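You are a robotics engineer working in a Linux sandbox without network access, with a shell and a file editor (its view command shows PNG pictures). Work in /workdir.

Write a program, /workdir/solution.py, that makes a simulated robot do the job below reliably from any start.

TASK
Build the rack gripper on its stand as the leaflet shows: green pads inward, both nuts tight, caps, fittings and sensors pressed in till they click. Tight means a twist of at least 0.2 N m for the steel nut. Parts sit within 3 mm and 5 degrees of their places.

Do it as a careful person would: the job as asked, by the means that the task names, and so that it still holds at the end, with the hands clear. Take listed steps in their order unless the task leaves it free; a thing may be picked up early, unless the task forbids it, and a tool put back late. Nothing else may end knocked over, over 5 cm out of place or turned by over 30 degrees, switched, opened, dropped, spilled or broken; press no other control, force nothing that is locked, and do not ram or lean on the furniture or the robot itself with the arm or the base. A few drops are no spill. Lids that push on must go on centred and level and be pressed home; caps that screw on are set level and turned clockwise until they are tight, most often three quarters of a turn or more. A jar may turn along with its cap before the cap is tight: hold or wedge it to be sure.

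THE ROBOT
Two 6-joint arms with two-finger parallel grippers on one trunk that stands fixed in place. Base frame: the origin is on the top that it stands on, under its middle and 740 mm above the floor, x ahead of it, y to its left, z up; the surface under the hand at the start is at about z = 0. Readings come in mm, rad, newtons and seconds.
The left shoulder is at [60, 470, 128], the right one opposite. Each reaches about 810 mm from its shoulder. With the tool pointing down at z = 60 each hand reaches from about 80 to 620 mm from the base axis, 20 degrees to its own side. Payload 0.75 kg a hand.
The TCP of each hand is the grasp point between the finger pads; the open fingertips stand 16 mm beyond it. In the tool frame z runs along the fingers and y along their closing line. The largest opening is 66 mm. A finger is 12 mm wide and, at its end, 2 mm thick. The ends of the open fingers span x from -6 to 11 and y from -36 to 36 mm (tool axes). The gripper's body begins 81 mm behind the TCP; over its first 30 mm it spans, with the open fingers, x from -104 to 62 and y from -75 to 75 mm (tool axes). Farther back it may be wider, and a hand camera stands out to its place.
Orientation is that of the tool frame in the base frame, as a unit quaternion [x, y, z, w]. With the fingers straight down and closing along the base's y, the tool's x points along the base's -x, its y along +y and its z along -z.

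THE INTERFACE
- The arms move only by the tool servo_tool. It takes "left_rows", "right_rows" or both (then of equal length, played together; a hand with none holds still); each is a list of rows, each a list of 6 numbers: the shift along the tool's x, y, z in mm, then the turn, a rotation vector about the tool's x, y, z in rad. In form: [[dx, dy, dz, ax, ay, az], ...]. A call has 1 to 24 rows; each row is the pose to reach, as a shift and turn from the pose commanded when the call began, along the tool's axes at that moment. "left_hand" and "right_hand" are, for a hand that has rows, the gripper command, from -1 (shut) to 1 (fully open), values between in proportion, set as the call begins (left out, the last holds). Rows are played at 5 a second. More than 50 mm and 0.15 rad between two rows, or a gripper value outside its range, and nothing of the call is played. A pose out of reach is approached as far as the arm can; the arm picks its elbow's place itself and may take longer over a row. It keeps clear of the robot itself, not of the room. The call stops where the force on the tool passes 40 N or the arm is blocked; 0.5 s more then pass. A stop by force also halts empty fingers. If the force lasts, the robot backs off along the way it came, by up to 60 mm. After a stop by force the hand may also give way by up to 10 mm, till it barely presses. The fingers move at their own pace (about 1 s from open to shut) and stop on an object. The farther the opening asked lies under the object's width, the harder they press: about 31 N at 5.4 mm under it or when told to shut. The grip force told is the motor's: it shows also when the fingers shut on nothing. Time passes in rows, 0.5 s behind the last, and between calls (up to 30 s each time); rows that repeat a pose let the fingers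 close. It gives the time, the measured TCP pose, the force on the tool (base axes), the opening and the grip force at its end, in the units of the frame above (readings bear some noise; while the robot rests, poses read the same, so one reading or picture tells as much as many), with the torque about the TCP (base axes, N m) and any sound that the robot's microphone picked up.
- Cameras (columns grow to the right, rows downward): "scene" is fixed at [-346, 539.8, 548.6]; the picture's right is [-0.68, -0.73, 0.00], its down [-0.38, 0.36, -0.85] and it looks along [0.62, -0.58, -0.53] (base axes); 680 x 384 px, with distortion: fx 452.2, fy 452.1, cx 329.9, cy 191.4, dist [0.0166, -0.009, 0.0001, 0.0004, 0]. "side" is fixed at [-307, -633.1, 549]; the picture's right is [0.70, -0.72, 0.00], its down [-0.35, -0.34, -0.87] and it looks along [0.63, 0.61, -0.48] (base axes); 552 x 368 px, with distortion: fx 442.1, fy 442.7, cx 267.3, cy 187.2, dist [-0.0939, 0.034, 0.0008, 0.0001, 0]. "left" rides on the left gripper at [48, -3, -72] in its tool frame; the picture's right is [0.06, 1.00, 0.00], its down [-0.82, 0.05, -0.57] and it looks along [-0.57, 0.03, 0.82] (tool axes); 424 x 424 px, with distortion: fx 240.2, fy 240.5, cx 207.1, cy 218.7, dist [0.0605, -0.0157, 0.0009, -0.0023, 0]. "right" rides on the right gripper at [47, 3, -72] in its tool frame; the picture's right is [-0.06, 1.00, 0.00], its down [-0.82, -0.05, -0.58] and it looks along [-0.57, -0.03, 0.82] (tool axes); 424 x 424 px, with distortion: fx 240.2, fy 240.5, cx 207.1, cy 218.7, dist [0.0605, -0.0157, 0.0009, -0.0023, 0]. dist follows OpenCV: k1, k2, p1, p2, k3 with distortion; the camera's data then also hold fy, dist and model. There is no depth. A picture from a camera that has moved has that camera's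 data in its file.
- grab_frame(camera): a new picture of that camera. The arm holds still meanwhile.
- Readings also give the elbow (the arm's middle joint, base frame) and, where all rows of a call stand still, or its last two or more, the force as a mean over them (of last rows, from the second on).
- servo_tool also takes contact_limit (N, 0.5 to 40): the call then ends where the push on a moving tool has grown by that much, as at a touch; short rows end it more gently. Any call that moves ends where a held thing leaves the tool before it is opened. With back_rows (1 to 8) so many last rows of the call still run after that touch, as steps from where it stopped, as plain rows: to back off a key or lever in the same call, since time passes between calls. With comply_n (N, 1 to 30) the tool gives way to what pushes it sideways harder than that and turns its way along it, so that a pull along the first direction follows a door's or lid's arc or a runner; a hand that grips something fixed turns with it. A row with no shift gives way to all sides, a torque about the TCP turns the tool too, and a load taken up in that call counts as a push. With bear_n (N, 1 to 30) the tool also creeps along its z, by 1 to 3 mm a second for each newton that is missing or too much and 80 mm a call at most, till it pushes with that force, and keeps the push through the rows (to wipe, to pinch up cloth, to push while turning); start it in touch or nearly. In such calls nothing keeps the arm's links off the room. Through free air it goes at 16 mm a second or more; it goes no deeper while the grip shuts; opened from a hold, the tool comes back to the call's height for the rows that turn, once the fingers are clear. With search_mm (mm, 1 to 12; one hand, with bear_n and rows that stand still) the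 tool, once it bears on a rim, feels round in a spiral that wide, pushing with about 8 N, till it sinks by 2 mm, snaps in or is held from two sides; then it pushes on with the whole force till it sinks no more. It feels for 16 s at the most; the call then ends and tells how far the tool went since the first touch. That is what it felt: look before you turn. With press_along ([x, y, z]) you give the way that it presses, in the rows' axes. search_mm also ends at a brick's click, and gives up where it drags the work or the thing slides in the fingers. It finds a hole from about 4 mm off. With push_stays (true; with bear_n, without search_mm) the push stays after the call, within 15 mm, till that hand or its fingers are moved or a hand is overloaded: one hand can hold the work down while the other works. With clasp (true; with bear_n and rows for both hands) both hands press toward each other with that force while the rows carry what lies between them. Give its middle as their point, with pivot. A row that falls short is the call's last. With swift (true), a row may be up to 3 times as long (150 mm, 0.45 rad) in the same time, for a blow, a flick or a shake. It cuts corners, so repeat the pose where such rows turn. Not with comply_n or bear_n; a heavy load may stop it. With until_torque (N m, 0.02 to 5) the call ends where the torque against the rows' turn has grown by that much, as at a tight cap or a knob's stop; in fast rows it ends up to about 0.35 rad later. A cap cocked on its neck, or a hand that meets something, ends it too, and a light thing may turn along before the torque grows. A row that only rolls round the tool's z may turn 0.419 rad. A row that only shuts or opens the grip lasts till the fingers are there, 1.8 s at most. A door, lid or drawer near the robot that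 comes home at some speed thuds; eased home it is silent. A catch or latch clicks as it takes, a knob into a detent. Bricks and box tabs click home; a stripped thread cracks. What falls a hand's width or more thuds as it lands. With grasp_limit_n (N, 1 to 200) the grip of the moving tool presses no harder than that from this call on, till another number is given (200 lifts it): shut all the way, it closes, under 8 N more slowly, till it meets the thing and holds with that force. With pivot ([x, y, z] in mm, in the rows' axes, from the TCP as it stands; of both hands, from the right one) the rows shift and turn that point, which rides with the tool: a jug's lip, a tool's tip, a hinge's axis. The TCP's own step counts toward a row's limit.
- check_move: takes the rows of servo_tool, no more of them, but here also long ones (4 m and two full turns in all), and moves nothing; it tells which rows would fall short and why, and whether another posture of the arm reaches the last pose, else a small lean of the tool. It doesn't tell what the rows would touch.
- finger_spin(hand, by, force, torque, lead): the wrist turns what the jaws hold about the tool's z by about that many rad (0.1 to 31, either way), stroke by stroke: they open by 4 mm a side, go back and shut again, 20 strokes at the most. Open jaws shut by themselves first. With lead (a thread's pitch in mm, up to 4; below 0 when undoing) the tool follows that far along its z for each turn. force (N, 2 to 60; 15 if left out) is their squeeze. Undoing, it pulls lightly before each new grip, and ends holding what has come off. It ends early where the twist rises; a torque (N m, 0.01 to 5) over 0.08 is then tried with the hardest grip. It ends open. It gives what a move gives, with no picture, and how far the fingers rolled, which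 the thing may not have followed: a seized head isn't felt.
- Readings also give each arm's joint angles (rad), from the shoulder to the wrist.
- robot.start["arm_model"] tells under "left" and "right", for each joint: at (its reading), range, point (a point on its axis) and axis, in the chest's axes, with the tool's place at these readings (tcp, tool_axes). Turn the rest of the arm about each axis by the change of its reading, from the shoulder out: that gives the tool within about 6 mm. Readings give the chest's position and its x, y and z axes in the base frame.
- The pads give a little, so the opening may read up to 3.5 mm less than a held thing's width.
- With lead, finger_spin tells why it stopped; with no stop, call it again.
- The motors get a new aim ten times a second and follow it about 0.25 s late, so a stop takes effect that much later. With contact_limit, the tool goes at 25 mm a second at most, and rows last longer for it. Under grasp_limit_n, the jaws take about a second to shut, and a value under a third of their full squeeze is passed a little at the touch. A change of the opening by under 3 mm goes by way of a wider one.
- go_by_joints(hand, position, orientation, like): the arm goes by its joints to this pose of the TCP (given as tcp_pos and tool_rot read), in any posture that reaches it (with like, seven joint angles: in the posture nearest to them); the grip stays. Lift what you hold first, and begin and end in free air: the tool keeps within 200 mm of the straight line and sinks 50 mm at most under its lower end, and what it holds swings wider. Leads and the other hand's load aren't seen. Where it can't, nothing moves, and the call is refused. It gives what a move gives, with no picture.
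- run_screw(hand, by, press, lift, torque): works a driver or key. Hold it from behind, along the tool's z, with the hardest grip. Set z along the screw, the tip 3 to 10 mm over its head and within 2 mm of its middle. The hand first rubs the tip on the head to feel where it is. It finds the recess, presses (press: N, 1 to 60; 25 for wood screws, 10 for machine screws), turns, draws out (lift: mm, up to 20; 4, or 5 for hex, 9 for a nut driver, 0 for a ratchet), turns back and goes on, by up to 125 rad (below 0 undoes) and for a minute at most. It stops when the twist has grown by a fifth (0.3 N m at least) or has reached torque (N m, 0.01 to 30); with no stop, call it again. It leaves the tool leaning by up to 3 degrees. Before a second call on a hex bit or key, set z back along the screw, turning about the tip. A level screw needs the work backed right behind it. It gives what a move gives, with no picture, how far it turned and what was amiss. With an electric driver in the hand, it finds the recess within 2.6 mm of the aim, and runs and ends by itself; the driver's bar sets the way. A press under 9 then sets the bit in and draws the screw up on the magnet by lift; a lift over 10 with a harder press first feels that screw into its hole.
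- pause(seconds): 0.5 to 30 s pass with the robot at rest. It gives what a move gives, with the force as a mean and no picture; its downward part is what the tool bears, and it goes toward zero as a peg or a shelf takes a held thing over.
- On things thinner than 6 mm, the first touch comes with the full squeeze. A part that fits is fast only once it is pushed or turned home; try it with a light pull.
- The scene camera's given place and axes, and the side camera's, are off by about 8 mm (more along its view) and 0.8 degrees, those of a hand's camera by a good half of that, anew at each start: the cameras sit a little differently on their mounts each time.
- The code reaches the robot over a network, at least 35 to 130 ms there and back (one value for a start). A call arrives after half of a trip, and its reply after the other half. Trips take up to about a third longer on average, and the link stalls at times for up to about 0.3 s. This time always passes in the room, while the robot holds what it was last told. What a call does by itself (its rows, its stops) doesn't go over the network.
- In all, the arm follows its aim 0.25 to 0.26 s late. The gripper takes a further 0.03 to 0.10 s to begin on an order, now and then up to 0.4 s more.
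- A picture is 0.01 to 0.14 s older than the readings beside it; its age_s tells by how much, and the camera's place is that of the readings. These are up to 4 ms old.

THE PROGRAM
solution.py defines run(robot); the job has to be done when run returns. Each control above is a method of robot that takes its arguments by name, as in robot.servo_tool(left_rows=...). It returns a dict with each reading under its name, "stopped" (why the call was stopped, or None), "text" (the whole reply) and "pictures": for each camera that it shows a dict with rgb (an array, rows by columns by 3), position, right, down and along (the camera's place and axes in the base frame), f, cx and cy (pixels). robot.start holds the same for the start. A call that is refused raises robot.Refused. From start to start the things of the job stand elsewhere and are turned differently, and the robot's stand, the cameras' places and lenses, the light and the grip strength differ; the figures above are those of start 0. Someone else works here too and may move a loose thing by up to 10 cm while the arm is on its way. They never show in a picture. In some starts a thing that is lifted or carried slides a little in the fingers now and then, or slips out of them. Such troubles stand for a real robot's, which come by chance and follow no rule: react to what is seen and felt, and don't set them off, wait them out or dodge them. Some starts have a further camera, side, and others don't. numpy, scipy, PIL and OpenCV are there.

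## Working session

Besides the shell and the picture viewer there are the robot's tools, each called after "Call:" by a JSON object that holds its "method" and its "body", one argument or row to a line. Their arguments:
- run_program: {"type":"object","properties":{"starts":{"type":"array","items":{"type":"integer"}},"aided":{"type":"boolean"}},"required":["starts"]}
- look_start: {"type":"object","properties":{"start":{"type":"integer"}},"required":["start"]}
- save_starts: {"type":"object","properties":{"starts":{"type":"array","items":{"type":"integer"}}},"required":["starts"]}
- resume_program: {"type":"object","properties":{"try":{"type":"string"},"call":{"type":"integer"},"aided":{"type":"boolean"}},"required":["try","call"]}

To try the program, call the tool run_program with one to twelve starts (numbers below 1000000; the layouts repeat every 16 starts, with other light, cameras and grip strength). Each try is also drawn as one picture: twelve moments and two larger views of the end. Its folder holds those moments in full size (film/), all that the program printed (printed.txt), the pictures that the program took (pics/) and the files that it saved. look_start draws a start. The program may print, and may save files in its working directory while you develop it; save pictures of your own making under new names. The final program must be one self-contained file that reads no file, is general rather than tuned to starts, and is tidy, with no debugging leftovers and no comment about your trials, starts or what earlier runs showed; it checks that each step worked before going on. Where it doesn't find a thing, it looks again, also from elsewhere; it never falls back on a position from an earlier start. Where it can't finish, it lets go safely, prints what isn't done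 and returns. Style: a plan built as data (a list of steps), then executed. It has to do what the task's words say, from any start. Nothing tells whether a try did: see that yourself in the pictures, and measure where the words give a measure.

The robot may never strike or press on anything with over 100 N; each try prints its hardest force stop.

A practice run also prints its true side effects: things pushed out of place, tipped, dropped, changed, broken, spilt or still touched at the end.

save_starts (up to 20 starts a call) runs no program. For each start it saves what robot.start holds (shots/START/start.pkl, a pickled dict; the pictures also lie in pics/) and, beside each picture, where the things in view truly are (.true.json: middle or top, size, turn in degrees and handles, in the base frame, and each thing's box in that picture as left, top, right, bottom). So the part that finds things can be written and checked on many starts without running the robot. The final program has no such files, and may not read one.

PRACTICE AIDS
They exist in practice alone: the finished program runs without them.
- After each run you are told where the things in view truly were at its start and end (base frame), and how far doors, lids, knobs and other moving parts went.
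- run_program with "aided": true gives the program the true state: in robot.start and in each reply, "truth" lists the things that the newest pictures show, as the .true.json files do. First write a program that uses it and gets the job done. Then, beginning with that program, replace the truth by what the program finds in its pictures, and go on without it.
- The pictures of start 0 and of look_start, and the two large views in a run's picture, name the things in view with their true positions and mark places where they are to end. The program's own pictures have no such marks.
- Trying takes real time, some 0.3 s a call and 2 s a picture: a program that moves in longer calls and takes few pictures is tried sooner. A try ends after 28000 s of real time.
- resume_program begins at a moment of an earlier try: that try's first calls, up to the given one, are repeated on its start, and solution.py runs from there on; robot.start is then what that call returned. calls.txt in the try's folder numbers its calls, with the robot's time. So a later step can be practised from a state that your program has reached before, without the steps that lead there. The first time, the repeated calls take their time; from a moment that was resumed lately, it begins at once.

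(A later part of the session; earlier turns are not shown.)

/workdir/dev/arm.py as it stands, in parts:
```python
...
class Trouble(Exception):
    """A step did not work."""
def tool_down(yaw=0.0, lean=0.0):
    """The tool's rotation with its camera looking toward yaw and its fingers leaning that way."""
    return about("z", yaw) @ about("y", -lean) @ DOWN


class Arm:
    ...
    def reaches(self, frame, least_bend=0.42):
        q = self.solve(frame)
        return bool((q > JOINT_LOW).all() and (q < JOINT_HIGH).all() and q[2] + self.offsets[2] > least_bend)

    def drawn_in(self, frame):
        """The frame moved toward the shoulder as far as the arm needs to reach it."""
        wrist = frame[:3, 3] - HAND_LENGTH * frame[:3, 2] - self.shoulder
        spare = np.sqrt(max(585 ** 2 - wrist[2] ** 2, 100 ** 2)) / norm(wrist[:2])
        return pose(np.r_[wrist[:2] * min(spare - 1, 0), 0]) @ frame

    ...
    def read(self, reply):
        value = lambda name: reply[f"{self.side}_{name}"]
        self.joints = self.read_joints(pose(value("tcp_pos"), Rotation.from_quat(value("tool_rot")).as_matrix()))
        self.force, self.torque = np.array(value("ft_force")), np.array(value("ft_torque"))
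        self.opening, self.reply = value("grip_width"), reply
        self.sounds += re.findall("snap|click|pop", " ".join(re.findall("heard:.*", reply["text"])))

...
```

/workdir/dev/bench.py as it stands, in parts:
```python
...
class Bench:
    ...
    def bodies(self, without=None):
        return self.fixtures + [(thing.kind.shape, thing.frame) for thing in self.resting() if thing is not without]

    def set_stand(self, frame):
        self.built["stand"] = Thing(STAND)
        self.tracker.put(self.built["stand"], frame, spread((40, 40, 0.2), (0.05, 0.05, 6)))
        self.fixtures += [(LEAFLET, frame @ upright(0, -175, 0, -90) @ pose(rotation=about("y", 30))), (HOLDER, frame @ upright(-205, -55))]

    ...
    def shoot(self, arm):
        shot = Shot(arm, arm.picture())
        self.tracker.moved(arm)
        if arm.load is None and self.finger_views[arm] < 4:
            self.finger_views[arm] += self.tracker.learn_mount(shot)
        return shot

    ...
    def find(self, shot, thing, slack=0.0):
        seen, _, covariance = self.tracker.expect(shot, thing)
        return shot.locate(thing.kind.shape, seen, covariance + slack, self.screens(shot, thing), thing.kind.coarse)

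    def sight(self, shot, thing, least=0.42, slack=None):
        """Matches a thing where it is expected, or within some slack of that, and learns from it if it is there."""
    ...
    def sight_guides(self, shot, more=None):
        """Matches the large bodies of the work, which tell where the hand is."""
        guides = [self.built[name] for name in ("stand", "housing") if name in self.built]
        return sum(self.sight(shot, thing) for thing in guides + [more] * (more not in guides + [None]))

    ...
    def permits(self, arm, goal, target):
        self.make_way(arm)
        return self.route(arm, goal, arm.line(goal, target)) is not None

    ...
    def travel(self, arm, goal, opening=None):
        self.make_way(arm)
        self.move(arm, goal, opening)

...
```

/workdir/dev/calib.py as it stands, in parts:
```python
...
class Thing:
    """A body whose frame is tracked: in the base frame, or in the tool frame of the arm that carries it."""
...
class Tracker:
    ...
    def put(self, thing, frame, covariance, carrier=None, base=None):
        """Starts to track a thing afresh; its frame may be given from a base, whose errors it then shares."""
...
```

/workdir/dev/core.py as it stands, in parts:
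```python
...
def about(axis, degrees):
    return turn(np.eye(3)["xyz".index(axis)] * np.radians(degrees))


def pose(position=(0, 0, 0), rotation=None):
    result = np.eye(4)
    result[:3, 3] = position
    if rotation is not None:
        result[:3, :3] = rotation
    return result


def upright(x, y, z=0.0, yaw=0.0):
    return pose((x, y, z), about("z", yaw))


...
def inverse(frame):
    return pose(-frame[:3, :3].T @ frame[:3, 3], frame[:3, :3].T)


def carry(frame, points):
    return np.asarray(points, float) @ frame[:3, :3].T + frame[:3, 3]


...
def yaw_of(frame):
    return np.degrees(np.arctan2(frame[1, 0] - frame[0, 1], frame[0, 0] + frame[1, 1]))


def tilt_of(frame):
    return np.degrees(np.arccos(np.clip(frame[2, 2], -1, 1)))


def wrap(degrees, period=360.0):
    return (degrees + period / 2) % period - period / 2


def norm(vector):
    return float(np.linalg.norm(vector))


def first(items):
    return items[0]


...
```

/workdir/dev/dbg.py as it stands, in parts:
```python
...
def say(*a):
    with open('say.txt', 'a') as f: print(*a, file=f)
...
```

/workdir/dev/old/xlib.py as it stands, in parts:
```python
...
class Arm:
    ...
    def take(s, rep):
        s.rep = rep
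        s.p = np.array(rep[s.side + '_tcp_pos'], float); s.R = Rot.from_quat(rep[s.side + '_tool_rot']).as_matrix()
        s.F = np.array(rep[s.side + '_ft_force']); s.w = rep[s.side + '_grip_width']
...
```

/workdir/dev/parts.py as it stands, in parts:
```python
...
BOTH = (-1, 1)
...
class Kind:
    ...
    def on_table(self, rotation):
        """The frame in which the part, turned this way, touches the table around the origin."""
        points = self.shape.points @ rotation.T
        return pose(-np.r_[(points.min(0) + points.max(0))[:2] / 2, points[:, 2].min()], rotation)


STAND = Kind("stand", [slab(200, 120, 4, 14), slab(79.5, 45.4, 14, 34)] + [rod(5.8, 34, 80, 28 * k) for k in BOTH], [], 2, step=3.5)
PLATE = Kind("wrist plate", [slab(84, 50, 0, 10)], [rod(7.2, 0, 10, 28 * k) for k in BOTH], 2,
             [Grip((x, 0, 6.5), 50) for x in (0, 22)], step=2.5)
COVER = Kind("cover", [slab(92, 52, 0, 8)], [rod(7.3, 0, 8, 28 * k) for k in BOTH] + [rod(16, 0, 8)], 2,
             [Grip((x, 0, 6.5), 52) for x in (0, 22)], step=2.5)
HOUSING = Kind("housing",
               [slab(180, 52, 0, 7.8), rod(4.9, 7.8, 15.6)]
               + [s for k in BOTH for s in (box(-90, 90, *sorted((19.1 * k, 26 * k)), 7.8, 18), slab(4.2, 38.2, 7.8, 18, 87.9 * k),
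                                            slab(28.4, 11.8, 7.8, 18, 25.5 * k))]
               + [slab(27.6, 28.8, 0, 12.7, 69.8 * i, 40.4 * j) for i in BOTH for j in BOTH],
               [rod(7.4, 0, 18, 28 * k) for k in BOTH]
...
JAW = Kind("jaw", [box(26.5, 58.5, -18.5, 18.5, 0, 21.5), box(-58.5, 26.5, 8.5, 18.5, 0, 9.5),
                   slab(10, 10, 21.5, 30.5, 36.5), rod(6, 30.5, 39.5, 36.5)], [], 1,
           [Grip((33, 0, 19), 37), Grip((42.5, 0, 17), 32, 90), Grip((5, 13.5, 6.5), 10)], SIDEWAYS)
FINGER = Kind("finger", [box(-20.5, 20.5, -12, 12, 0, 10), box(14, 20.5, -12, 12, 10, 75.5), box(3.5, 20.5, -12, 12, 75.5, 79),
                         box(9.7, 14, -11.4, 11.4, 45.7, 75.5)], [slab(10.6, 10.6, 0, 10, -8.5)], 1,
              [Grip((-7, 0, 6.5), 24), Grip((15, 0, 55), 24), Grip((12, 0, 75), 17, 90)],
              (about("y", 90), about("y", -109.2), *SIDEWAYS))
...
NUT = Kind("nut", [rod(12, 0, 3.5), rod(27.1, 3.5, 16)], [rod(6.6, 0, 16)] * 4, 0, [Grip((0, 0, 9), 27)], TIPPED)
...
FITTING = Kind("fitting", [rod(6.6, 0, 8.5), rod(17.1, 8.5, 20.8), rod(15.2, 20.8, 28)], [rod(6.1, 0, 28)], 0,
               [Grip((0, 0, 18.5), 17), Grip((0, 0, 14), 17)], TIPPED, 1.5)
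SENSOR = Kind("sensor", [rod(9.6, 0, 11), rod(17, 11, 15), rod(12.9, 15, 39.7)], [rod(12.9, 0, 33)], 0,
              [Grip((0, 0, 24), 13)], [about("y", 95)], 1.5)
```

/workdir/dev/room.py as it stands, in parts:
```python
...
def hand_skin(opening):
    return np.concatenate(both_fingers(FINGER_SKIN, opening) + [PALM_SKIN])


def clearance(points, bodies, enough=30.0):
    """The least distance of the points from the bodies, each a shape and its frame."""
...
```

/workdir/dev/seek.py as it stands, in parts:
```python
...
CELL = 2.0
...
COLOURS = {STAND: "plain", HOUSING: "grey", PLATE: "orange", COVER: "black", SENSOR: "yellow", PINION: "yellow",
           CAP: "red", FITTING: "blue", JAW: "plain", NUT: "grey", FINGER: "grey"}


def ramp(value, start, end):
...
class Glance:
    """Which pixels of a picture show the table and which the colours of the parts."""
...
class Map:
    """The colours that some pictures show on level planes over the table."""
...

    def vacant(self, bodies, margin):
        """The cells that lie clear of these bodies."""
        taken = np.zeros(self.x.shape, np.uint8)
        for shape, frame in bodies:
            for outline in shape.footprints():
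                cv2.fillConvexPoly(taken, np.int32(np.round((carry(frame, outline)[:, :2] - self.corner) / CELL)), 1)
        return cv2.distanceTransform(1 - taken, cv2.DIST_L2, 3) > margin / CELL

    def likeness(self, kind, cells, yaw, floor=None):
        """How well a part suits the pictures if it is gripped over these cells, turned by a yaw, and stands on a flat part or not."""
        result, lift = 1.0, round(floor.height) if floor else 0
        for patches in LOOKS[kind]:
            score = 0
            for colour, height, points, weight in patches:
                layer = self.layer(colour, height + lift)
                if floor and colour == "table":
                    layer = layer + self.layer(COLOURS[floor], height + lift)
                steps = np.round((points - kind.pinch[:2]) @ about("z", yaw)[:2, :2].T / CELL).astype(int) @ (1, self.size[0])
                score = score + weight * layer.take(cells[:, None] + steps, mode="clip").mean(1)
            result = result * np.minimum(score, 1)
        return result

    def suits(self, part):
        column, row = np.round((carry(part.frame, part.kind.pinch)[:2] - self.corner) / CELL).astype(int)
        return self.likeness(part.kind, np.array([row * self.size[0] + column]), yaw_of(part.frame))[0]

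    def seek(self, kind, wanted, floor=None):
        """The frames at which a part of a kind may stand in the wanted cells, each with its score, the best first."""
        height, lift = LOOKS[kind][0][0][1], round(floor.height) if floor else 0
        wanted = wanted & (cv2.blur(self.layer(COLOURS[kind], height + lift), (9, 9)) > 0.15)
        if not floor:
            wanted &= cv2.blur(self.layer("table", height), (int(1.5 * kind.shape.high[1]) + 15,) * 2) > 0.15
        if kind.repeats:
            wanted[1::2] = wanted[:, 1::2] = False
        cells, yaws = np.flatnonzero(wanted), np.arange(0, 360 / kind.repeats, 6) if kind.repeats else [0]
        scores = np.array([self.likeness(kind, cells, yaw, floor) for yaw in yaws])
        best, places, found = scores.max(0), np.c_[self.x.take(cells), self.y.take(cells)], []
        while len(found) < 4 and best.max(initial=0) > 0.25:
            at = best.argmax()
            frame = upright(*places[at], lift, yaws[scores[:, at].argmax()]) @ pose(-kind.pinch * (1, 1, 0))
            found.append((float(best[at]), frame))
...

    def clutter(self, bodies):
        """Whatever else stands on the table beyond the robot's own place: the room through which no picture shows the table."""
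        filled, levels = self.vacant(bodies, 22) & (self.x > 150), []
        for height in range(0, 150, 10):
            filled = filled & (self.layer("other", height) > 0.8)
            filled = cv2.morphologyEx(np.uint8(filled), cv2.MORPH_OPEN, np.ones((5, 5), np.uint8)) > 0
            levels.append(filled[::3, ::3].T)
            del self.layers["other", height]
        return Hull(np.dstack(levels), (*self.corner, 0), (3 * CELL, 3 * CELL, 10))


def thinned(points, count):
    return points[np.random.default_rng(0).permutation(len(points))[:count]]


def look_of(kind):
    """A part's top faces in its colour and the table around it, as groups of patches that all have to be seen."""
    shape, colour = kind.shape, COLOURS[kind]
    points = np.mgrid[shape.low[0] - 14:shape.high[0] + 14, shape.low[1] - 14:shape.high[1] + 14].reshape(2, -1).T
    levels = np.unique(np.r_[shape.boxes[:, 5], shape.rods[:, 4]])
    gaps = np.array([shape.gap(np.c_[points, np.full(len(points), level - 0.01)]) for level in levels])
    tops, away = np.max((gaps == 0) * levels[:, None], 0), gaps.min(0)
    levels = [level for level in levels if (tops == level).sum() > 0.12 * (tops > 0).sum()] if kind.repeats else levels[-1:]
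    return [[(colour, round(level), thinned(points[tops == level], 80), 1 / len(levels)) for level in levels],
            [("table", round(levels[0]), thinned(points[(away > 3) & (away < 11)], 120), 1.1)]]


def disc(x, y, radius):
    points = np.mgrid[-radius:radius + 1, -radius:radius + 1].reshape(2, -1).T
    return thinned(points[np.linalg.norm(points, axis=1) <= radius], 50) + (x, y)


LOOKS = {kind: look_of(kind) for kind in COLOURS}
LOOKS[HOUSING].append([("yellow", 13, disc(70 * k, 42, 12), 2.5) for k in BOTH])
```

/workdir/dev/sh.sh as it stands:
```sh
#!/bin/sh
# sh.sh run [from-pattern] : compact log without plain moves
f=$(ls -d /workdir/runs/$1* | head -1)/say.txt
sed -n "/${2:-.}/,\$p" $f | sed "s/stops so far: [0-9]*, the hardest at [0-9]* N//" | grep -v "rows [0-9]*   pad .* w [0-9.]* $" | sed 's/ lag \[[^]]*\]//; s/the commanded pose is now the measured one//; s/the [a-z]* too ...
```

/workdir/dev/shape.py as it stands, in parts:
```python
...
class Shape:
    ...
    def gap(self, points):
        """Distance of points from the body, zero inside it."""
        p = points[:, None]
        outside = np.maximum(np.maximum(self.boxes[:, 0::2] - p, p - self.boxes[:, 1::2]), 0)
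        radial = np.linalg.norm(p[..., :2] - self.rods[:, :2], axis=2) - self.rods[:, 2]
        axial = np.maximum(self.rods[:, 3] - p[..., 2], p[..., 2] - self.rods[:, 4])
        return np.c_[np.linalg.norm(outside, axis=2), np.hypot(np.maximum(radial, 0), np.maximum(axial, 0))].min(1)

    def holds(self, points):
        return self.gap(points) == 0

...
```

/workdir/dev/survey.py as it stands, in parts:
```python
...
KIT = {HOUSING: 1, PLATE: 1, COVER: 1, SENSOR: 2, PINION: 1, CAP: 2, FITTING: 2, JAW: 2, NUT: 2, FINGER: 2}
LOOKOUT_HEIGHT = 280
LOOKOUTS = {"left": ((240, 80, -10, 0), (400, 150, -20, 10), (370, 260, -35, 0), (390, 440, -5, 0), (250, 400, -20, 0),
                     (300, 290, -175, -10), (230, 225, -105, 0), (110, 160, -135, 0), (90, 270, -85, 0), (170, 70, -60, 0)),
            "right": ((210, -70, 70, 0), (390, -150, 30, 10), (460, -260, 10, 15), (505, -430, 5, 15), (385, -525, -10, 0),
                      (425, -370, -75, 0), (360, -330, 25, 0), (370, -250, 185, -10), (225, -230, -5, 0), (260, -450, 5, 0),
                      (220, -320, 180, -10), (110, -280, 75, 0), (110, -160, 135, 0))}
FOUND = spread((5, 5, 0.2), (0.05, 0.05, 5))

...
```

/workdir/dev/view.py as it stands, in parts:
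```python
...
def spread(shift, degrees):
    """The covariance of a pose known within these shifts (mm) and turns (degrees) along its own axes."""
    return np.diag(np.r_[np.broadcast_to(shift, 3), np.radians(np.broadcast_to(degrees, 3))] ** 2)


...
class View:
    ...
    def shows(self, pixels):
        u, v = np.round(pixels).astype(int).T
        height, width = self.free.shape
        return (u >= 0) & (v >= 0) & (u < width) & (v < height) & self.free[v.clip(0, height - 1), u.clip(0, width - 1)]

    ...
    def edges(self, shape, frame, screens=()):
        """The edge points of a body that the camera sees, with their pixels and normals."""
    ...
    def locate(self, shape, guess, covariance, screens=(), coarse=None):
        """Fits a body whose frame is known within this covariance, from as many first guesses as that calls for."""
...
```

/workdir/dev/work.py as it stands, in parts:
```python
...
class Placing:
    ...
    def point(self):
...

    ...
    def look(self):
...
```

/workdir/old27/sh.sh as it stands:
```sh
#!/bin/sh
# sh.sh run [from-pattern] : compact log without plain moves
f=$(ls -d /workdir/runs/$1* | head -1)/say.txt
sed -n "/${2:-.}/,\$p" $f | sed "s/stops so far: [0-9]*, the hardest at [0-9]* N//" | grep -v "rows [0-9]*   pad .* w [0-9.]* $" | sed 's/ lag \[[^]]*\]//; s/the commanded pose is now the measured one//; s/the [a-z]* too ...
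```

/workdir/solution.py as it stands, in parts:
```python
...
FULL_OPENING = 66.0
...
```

```bash
cd /workdir/dev; python3 - <<'EOF'
s=open('seek.py').read()
a=s.index('    def vacant(self'); b=s.index('    def clutter(self')
s=s[:a]+'''    def vacant(self, bodies, margin):
        """The cells that lie clear of these bodies."""
        taken = np.zeros(self.x.shape, np.uint8)
        for shape, frame in bodies:
            for corners in shape.corners():
                cv2.fillConvexPoly(taken, cv2.convexHull(np.int32(np.round((carry(frame, corners)[:, :2] - self.corner) / CELL))), 1)
        return cv2.distanceTransform(1 - taken, cv2.DIST_L2, 3) > margin / CELL

    def around(self, place, radius):
        return np.hypot(self.x - place[0], self.y - place[1]) < radius

    def likeness(self, look, cells, yaw, floor):
        """How well a look suits the pictures over these cells, turned by a yaw, on the table or on a flat part."""
        result, lift = 1.0, round(floor.height) if floor else 0
        for patches in look.groups:
            score = 0
            for colour, height, points, weight in patches:
                layer = self.layer(colour, height + lift)
                if floor and colour == "table":
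                    layer = layer + self.layer(COLOURS[floor], height + lift)
                steps = np.round(points @ about("z", yaw)[:2, :2].T / CELL).astype(int) @ (1, self.size[0])
                score = score + weight * layer.take(cells[:, None] + steps, mode="clip").mean(1)
            result = result * np.minimum(score, 1)
        return result

    def seek(self, look, wanted, floor=None, least=0.25):
        """The frames at which a part with some look may rest in the wanted cells, each with its score, the best first."""
        kind, (colour, height, *_), lift = look.kind, look.groups[0][0], round(floor.height) if floor else 0
        wanted = wanted & (cv2.blur(self.layer(colour, height + lift), (look.reach, look.reach)) > 12 / look.reach ** 2)
        if not floor:
            wanted &= cv2.blur(self.layer("table", height), (int(1.5 * kind.shape.high[1]) + 15,) * 2) > 0.15
        if look.repeats:
            wanted[1::2] = wanted[:, 1::2] = False
        cells, yaws = np.flatnonzero(wanted), np.arange(0, 360 / look.repeats, 6) if look.repeats else [0]
        scores = np.array([self.likeness(look, cells, yaw, floor) for yaw in yaws])
        best, places, found = scores.max(0), np.c_[self.x.take(cells), self.y.take(cells)], []
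        while len(found) < 4 and best.max(initial=0) > least:
            at = best.argmax()
            frame = upright(*places[at], lift, yaws[scores[:, at].argmax()]) @ look.rest
            found.append((float(best[at]), frame))
            best[at] = best[kind.shape.gap(carry(inverse(frame), np.c_[places, np.full(len(places), lift + 2)])) < 12] = 0
        return found

'''+s[b:]
a=s.index('def look_of(kind)')
s=s[:a]+'''def disc(x, y, radius):
    points = np.mgrid[-radius:radius + 1, -radius:radius + 1].reshape(2, -1).T
    return thinned(points[np.linalg.norm(points, axis=1) <= radius], 50) + (x, y)


class Upright:
    """How a part shows on level planes: groups of patches that all have to be seen, its top faces and the table around."""

    def __init__(self, kind):
        anchor = kind.grips[0].pinch * (1, 1, 0) if kind.grips else np.zeros(3)
        self.kind, self.rest, self.repeats, self.reach, shape = kind, pose(-anchor), kind.repeats, 9, kind.shape
        points = np.mgrid[shape.low[0] - 14:shape.high[0] + 14, shape.low[1] - 14:shape.high[1] + 14].reshape(2, -1).T
        levels = np.unique(np.r_[shape.boxes[:, 5], shape.rods[:, 4]])
        gaps = np.array([shape.gap(np.c_[points, np.full(len(points), level - 0.01)]) for level in levels])
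        tops, away, points = np.max((gaps == 0) * levels[:, None], 0), gaps.min(0), points - anchor[:2]
        levels = [level for level in levels if (tops == level).sum() > 0.12 * (tops > 0).sum()] if kind.repeats else levels[-1:]
        self.groups = [[(COLOURS[kind], round(level), thinned(points[tops == level], 80), 1 / len(levels)) for level in levels],
                       [("table", round(levels[0]), thinned(points[(away > 3) & (away < 11)], 120), 1.1)]]
        if kind is HOUSING:
            self.groups.append([("yellow", 13, disc(70 * k, 42, 12), 2.5) for k in BOTH])


class Fallen:
    """How a part shows in another rest: its colour where it is painted, no table within it, and the table around."""

    def __init__(self, kind, rest):
        self.kind, self.rest, self.repeats, self.reach = kind, rest, int(tilt_of(rest) < 170), 21
        own = np.random.default_rng(0).uniform(kind.shape.low, kind.shape.high, (12000, 3))
        own = own[kind.shape.holds(own)]
        body, painted = carry(rest, own), own[:, 2] > PAINTED_FROM.get(kind, 0)
        points = np.mgrid[-75:75:2, -45:45:2].reshape(2, -1).T
        away = np.linalg.norm(points[:, None] - body[None, :500, :2], axis=2).min(1)
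        height = round(body[:, 2].mean())
        self.groups = [[(COLOURS[kind], round(body[painted, 2].mean()), body[painted, :2][:80], 1.15)],
                       [("other", height, body[:80, :2], 1.05)],
                       [("table", height, thinned(points[(away > 5) & (away < 13)], 120), 1.1)]]


LOOKS = {kind: [Upright(kind)] + [Fallen(kind, rest) for rest in kind.rests[1:]] for kind in COLOURS}
'''
s=s.replace('''FITTING: "blue", JAW: "plain", NUT: "grey", FINGER: "grey"}
''','''FITTING: "blue", JAW: "plain", NUT: "grey", FINGER: "grey"}
PAINTED_FROM = {SENSOR: 33, FITTING: 21}
''')
open('seek.py','w').write(s)

s=open('survey.py').read()
a=s.index('FOUND = spread')
s=s[:a]+'''FAR_TURNS = (-100, -35, 35, 100)
NEAR_TURNS = (0, 90, -90, 45, -45, 135, -135, 180)


def lookouts(arm):
    return [pose((x, y, LOOKOUT_HEIGHT), tool_down(yaw, lean)) for x, y, yaw, lean in LOOKOUTS[arm.side]]


def look_from(bench, arm, frame):
    """Takes a picture from a tool frame and calibrates the arm by the work if that shows."""
    bench.travel(arm, frame, FULL_OPENING)
    shot = bench.shoot(arm)
    bench.sight_guides(shot)
    return shot


def look_at(bench, arm, point, distance, turns, lean=0):
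    """Yields pictures of a point from those sides that the arm has room for, given as turns off its own direction."""
    ahead = np.degrees(np.arctan2(*(point[:2] - arm.shoulder[:2])[::-1]))
    for off in turns:
        frame = arm.drawn_in(pose(point, tool_down(ahead + off, lean)) @ pose((0.1 * distance, 0, -distance)))
        room = clearance(carry(frame, hand_skin(FULL_OPENING)), bench.bodies() + [(bench.clutter, pose())], 25)
        if room == 25 and arm.reaches(frame, 0.3) and bench.permits(arm, frame, frame):
            yield look_from(bench, arm, frame)


def arms_near(bench, point):
    return sorted(bench.arms, key=lambda arm: abs(norm(point[:2] - arm.shoulder[:2]) - 330) + 100 * arm.parked)


def look_closely(bench, point):
    """Yields close pictures of a point, with the hand that is best placed first."""
    return chain.from_iterable(look_at(bench, arm, point, 110, NEAR_TURNS, 20) for arm in arms_near(bench, point))


def look_around(bench):
    """Maps the whole table with both hands, each calibrated by the stand first."""
    stand, glances = bench.built["stand"].frame[:3, 3], []
    for arm in bench.arms:
        outward = np.sign(arm.shoulder[1])
        shots = chain(look_at(bench, arm, stand, 260, (50 * outward, -70 * outward)), look_at(bench, arm, stand, 200, (-130, 0, 130)),
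                      (look_from(bench, arm, frame) for frame in lookouts(arm)))
        glances += [Glance(shot) for shot in shots]
    bench.glances = glances
    return Map(glances)


def find_stand(bench, _):
    """Looks around for something in the stand's colour and size, and then right at it for the stand's edges."""
    for arm in bench.arms:
        for frame in lookouts(arm):
            for _, guess in Map([Glance(look_from(bench, arm, frame))]).seek(LOOKS[STAND][0], True, least=0.5)[:2]:
                for shot in look_at(bench, arm, guess[:3, 3], LOOKOUT_HEIGHT, (0, 30 * np.sign(arm.shoulder[1]))):
                    for score, place in Map([Glance(shot)]).seek(LOOKS[STAND][0], True, least=0.75)[:1]:
                        match = shot.locate(STAND.shape, inverse(shot.camera) @ place, spread(12, 3))
                        place = shot.camera @ match.frame
                        say('stand', score, match.score, match.count, place[:3, 3], yaw_of(place))
                        if match.score > 0.5 and match.count > 300:
                            bench.set_stand(upright(*place[:2, 3], 0, 90 + wrap(yaw_of(place) - 90, 180)))
                            bench.sight_guides(shot)
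                            return
    raise Trouble("the stand was not found")


def candidates(bench, chart, looks, wanted=True, least=0.4):
    """Where a part may rest that is not known yet, on the table or on a flat part, each with its score, the best first."""
    floors = [(None, chart.vacant(bench.bodies(), 4))]
    floors += [(flat.kind, ~chart.vacant([(flat.kind.shape, flat.frame)], 1))
               for flat in bench.loose if flat.kind in (PLATE, COVER) and not looks[0].kind.repeats]
    return sorted((found for look in looks for floor, cells in floors for found in chart.seek(look, cells & wanted, floor, least)),
                  key=first, reverse=True)


def survey(bench, _):
    """Finds the loose parts, and whatever else stands on the table."""
    chart = look_around(bench)
    for kind, count in KIT.items():
        for score, frame in candidates(bench, chart, LOOKS[kind][:1])[:count]:
            say('found', kind.name, round(score, 2), frame[:3, 3], yaw_of(frame))
            bench.add(kind, frame)
    bench.clutter = chart.clutter(bench.bodies())


def middle_of(kind, frame):
    return carry(frame, (kind.shape.low + kind.shape.high) / 2)


def identify(bench, kind, guess, glances=()):
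    """Looks closely at what may be a part and tracks it in the rest whose edges fit best; tells whether any did."""
    middle = middle_of(kind, guess)
    shots = list(islice(look_closely(bench, middle), 3))
    chart, probe, trials = Map([*glances, *map(Glance, shots)]), Thing(kind), []
    frames = [frame for look in LOOKS[kind] for _, frame in candidates(bench, chart, [look], chart.around(middle, 45), 0.15)[:1]]
    frames += [pose(middle_of(kind, frame), about("z", 180)) @ pose(-middle_of(kind, frame)) @ frame for frame in frames if 45 < tilt_of(frame) < 135]
    for frame in [guess] + frames:
        bench.tracker.put(probe, frame, on_table(frame, spread((4, 4, 0.2), (0.05, 0.05, 7))))
        matches = [match for shot in shots for match in [bench.find(shot, probe)] if match.count > 25]
        say('   trial', frame[:3, 3], tilt_of(frame), yaw_of(frame), [(round(m.score, 2), m.count) for m in matches])
        if matches and np.median([match.score for match in matches]) > 0.42:
            trials.append((sum((match.score - 0.3) * match.count for match in matches), frame))
    if trials:
        part = bench.add(kind, max(trials, key=first)[1])
        for shot in shots:
            bench.sight(shot, part)
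        say('identified', kind.name, part.frame[:3, 3], tilt_of(part.frame), yaw_of(part.frame))
    return bool(trials)


def search(bench, kind, place=None):
    """Looks for a part around a place, or else all over the table; tells whether it was found."""
    if place is None:
        chart, wanted = look_around(bench), True
    else:
        below = place * (1, 1, 0)
        shots = chain.from_iterable(look_at(bench, arm, below, 270, FAR_TURNS) for arm in arms_near(bench, below))
        chart = Map([Glance(shot) for shot in islice(shots, 4)])
        wanted = chart.around(place, 190)
    tried = []
    for score, frame in candidates(bench, chart, LOOKS[kind], wanted, 0.3):
        if len(tried) < 4 and all(norm(middle_of(kind, frame)[:2] - other) > 40 for other in tried):
            say('again', kind.name, round(score, 2), frame[:3, 3], tilt_of(frame), yaw_of(frame))
            if identify(bench, kind, frame, chart.glances):
                return True
            tried.append(middle_of(kind, frame)[:2])
    return False
'''
open('survey.py','w').write(s)
EOF
grep -h HEARD ../runs/027*/say.txt | sed 's/.*\[//' | sort | uniq -c; grep -h -B12 "== checkpoint screw" ../runs/027*/say.txt | grep "nut gap" | awk '{printf "%.1f ", $3}'; echo; grep -n "rim" ../old27/parts.py | head -5; sed -n '/^PLATE/,$p' ../old27/parts.py | cut -c1-200 | tail -22
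```

```text
      4 'heard: pop']
     17 'heard: snap']
-0.7 -0.7 1.0 -0.2 -0.3 -0.6 -0.9 -0.6 -0.8 -0.1 
15:        self.rim = min(self.height - self.pinch[2], 16) + 10
PLATE = Kind("wrist plate", [slab(84, 50, 0, 10)], [rod(7.2, 0, 10, 28 * k) for k in BOTH], 2, (0, 0, 6.5), 50, 2.5)
COVER = Kind("cover", [slab(92, 52, 0, 8)], [rod(7.3, 0, 8, 28 * k) for k in BOTH] + [rod(16, 0, 8)], 2, (0, 0, 6.5), 52, 2.5)
HOUSING = Kind("housing",
               [slab(180, 52, 0, 7.8), rod(4.9, 7.8, 15.6)]
               + [s for k in BOTH for s in (box(-90, 90, *sorted((19.1 * k, 26 * k)), 7.8, 18), slab(4.2, 38.2, 7.8, 18, 87.9 * k),
                                            slab(28.4, 11.8, 7.8, 18, 25.5 * k))]
               + [slab(27.6, 28.8, 0, 12.7, 69.8 * i, 40.4 * j) for i in BOTH for j in BOTH],
               [rod(7.4, 0, 18, 28 * k) for k in BOTH]
               + [rod(d, 0, 12.7, 70 * i, 42 * j) for i in BOTH for j in BOTH for d in (22.8, 18.1, 10.8 if j > 0 else 7.9)],
               1, (0, 0, 11), 52, 3.0)
JAW = Kind("jaw", [box(26.5, 58.5, -18.5, 18.5, 0, 21.5), box(-58.5, 26.5, 8.5, 18.5, 0, 9.5),
                   slab(10, 10, 21.5, 30.5, 36.5), rod(6, 30.5, 39.5, 36.5)], [], 1, (33, 0, 19), 37)
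FINGER = Kind("finger", [box(-20.5, 20.5, -12, 12, 0, 10), box(14, 20.5, -12, 12, 10, 75.5), box(3.5, 20.5, -12, 12, 75.5, 79),
                         box(9.7, 14, -11.4, 11.4, 45.7, 75.5)], [slab(10.6, 10.6, 0, 10, -8.5)], 1, (-7, 0, 6.5), 24)
PINION = Kind("pinion", [rod(14, 0, 19.8)], [rod(14, 0, 10), rod(12, 0, 21)], 0, (0, 0, 17.5), 14, 1.5)
NUT = Kind("nut", [rod(12, 0, 3.5), rod(27.1, 3.5, 16)], [rod(6.6, 0, 16)] * 4, 0, (0, 0, 9), 27)
CAP = Kind("cap", [rod(16, 0, 15.4)], [], 0, (0, 0, 9), 16, 1.5)
FITTING = Kind("fitting", [rod(6.6, 0, 8.5), rod(17.1, 8.5, 20.8), rod(15.2, 20.8, 28)], [rod(6.1, 0, 28)], 0, (0, 0, 16), 17, 1.5)
SENSOR = Kind("sensor", [rod(9.6, 0, 11), rod(17, 11, 15), rod(12.9, 15, 39.7)], [rod(12.9, 0, 33)], 0, (0, 0, 23), 13, 1.5)
```

```bash
cd /workdir/dev; ./sh.sh 027_start113 "screw on the left" 170 | sed -n '1,200p' | grep -E "nut gap|   M |#####|until_torque" | head -40
```

```text
##### screw on the left nut
nut gap 6.1781937063933725
 503 l rows 16  {'until_torque': 0.15} pad [319.8  72.2  87.4] F [-1.9  2.8  4.7] w 25.1 
   M [ 0.21 -0.14  0.03] q5 2.8459386896354157 axis [317.44  74.08  87.37]
nut gap 4.899180809979356
 514 l rows 16  {'until_torque': 0.15} pad [319.7  72.6  84.5] F [-1.   1.6  3.1] w 25.3 
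   M [-0.29  0.09  0.06] q5 2.838576073167057 axis [317.35  74.47  84.51]
nut gap 3.957796247252716
 525 l rows 16  {'until_torque': 0.15} pad [319.6  72.6  83.9] F [-3.3  4.3  3. ] w 25.4 
   M [-0.37 -0.05  0.07] q5 2.8474207639298927 axis [317.18  74.4   83.86]
nut gap 3.0770052760628346
 536 l rows 16  {'until_torque': 0.15} pad [319.4  73.   83.8] F [-0.4 -1.7  8.7] w 25.6 
   M [0.18 0.06 0.04] q5 2.8454667618524185 axis [317.    74.86  83.76]
nut gap 2.2027418622466683
 547 l rows 16  {'until_torque': 0.15} pad [319.   72.8  82.1] F [ 0.  -0.3  4.6] w 25.8 
   M [-0.23  0.22  0.08] q5 2.8431318290953387 axis [316.67  74.66  82.12]
nut gap 1.0371293854915677
 558 l rows 16  {'until_torque': 0.15} pad [319.1  73.   80.8] F [-1.7  1.3  2.7] w 25.9 
   M [-0.29  0.01  0.06] q5 2.840635669543773 axis [316.77  74.79  80.8 ]
nut gap 0.7573767739807948
 569 l rows 16  {'until_torque': 0.15} pad [319.3  77.4  80.7] F [ 0.4  1.9 -0.8] w 25.3 : the torque grew by the amount asked; 
   M [-0.04  0.12 -0.3 ] q5 1.175624325785329 axis [317.7   74.91  80.69]
nut gap -0.6896718923476755
 581 l rows 24  {'until_torque': 0.3} pad [317.1  71.2  81. ] F [ 3.5 -4.7  1.8] w 25.3 : the torque grew by the amount asked; 
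   M [ 0.22  0.27 -0.15] q5 -2.3803984999884653 axis [317.58  74.21  81.06]
##### screw on the right nut
nut gap 5.530409034089644
 642 r rows 16  {'until_torque': 0.15} pad [319.8  21.6  85.6] F [-3.  -4.9  1.2] w 25.1 
   M [0.03 0.09 0.07] q5 2.846118279802682 axis [319.47  18.61  85.61]
nut gap 4.540347693136852
 656 r rows 16  {'until_torque': 0.15} pad [319.4  21.4  86.6] F [-1.6 -4.7  2.8] w 25.3 
   M [-0.04 -0.1   0.08] q5 2.845727910423215 axis [318.99  18.4   86.56]
nut gap 3.5306907123497666
 667 r rows 16  {'until_torque': 0.15} pad [319.5  22.5  83.6] F [ -9.3 -13.2   0.6] w 25.3 
   M [0.41 0.12 0.06] q5 2.8471511856917444 axis [319.14  19.49  83.63]
nut gap 2.892924119405933
 681 r rows 16  {'until_torque': 0.15} pad [319.5  21.8  84.5] F [-0.9 -3.2  2.6] w 25.6 
   M [0.01 0.36 0.03] q5 2.845504369581707 axis [319.18  18.82  84.53]
nut gap 1.8672959029417058
 695 r rows 16  {'until_torque': 0.15} pad [319.5  22.2  76.8] F [-0.1  1.5  4. ] w 25.8 
```

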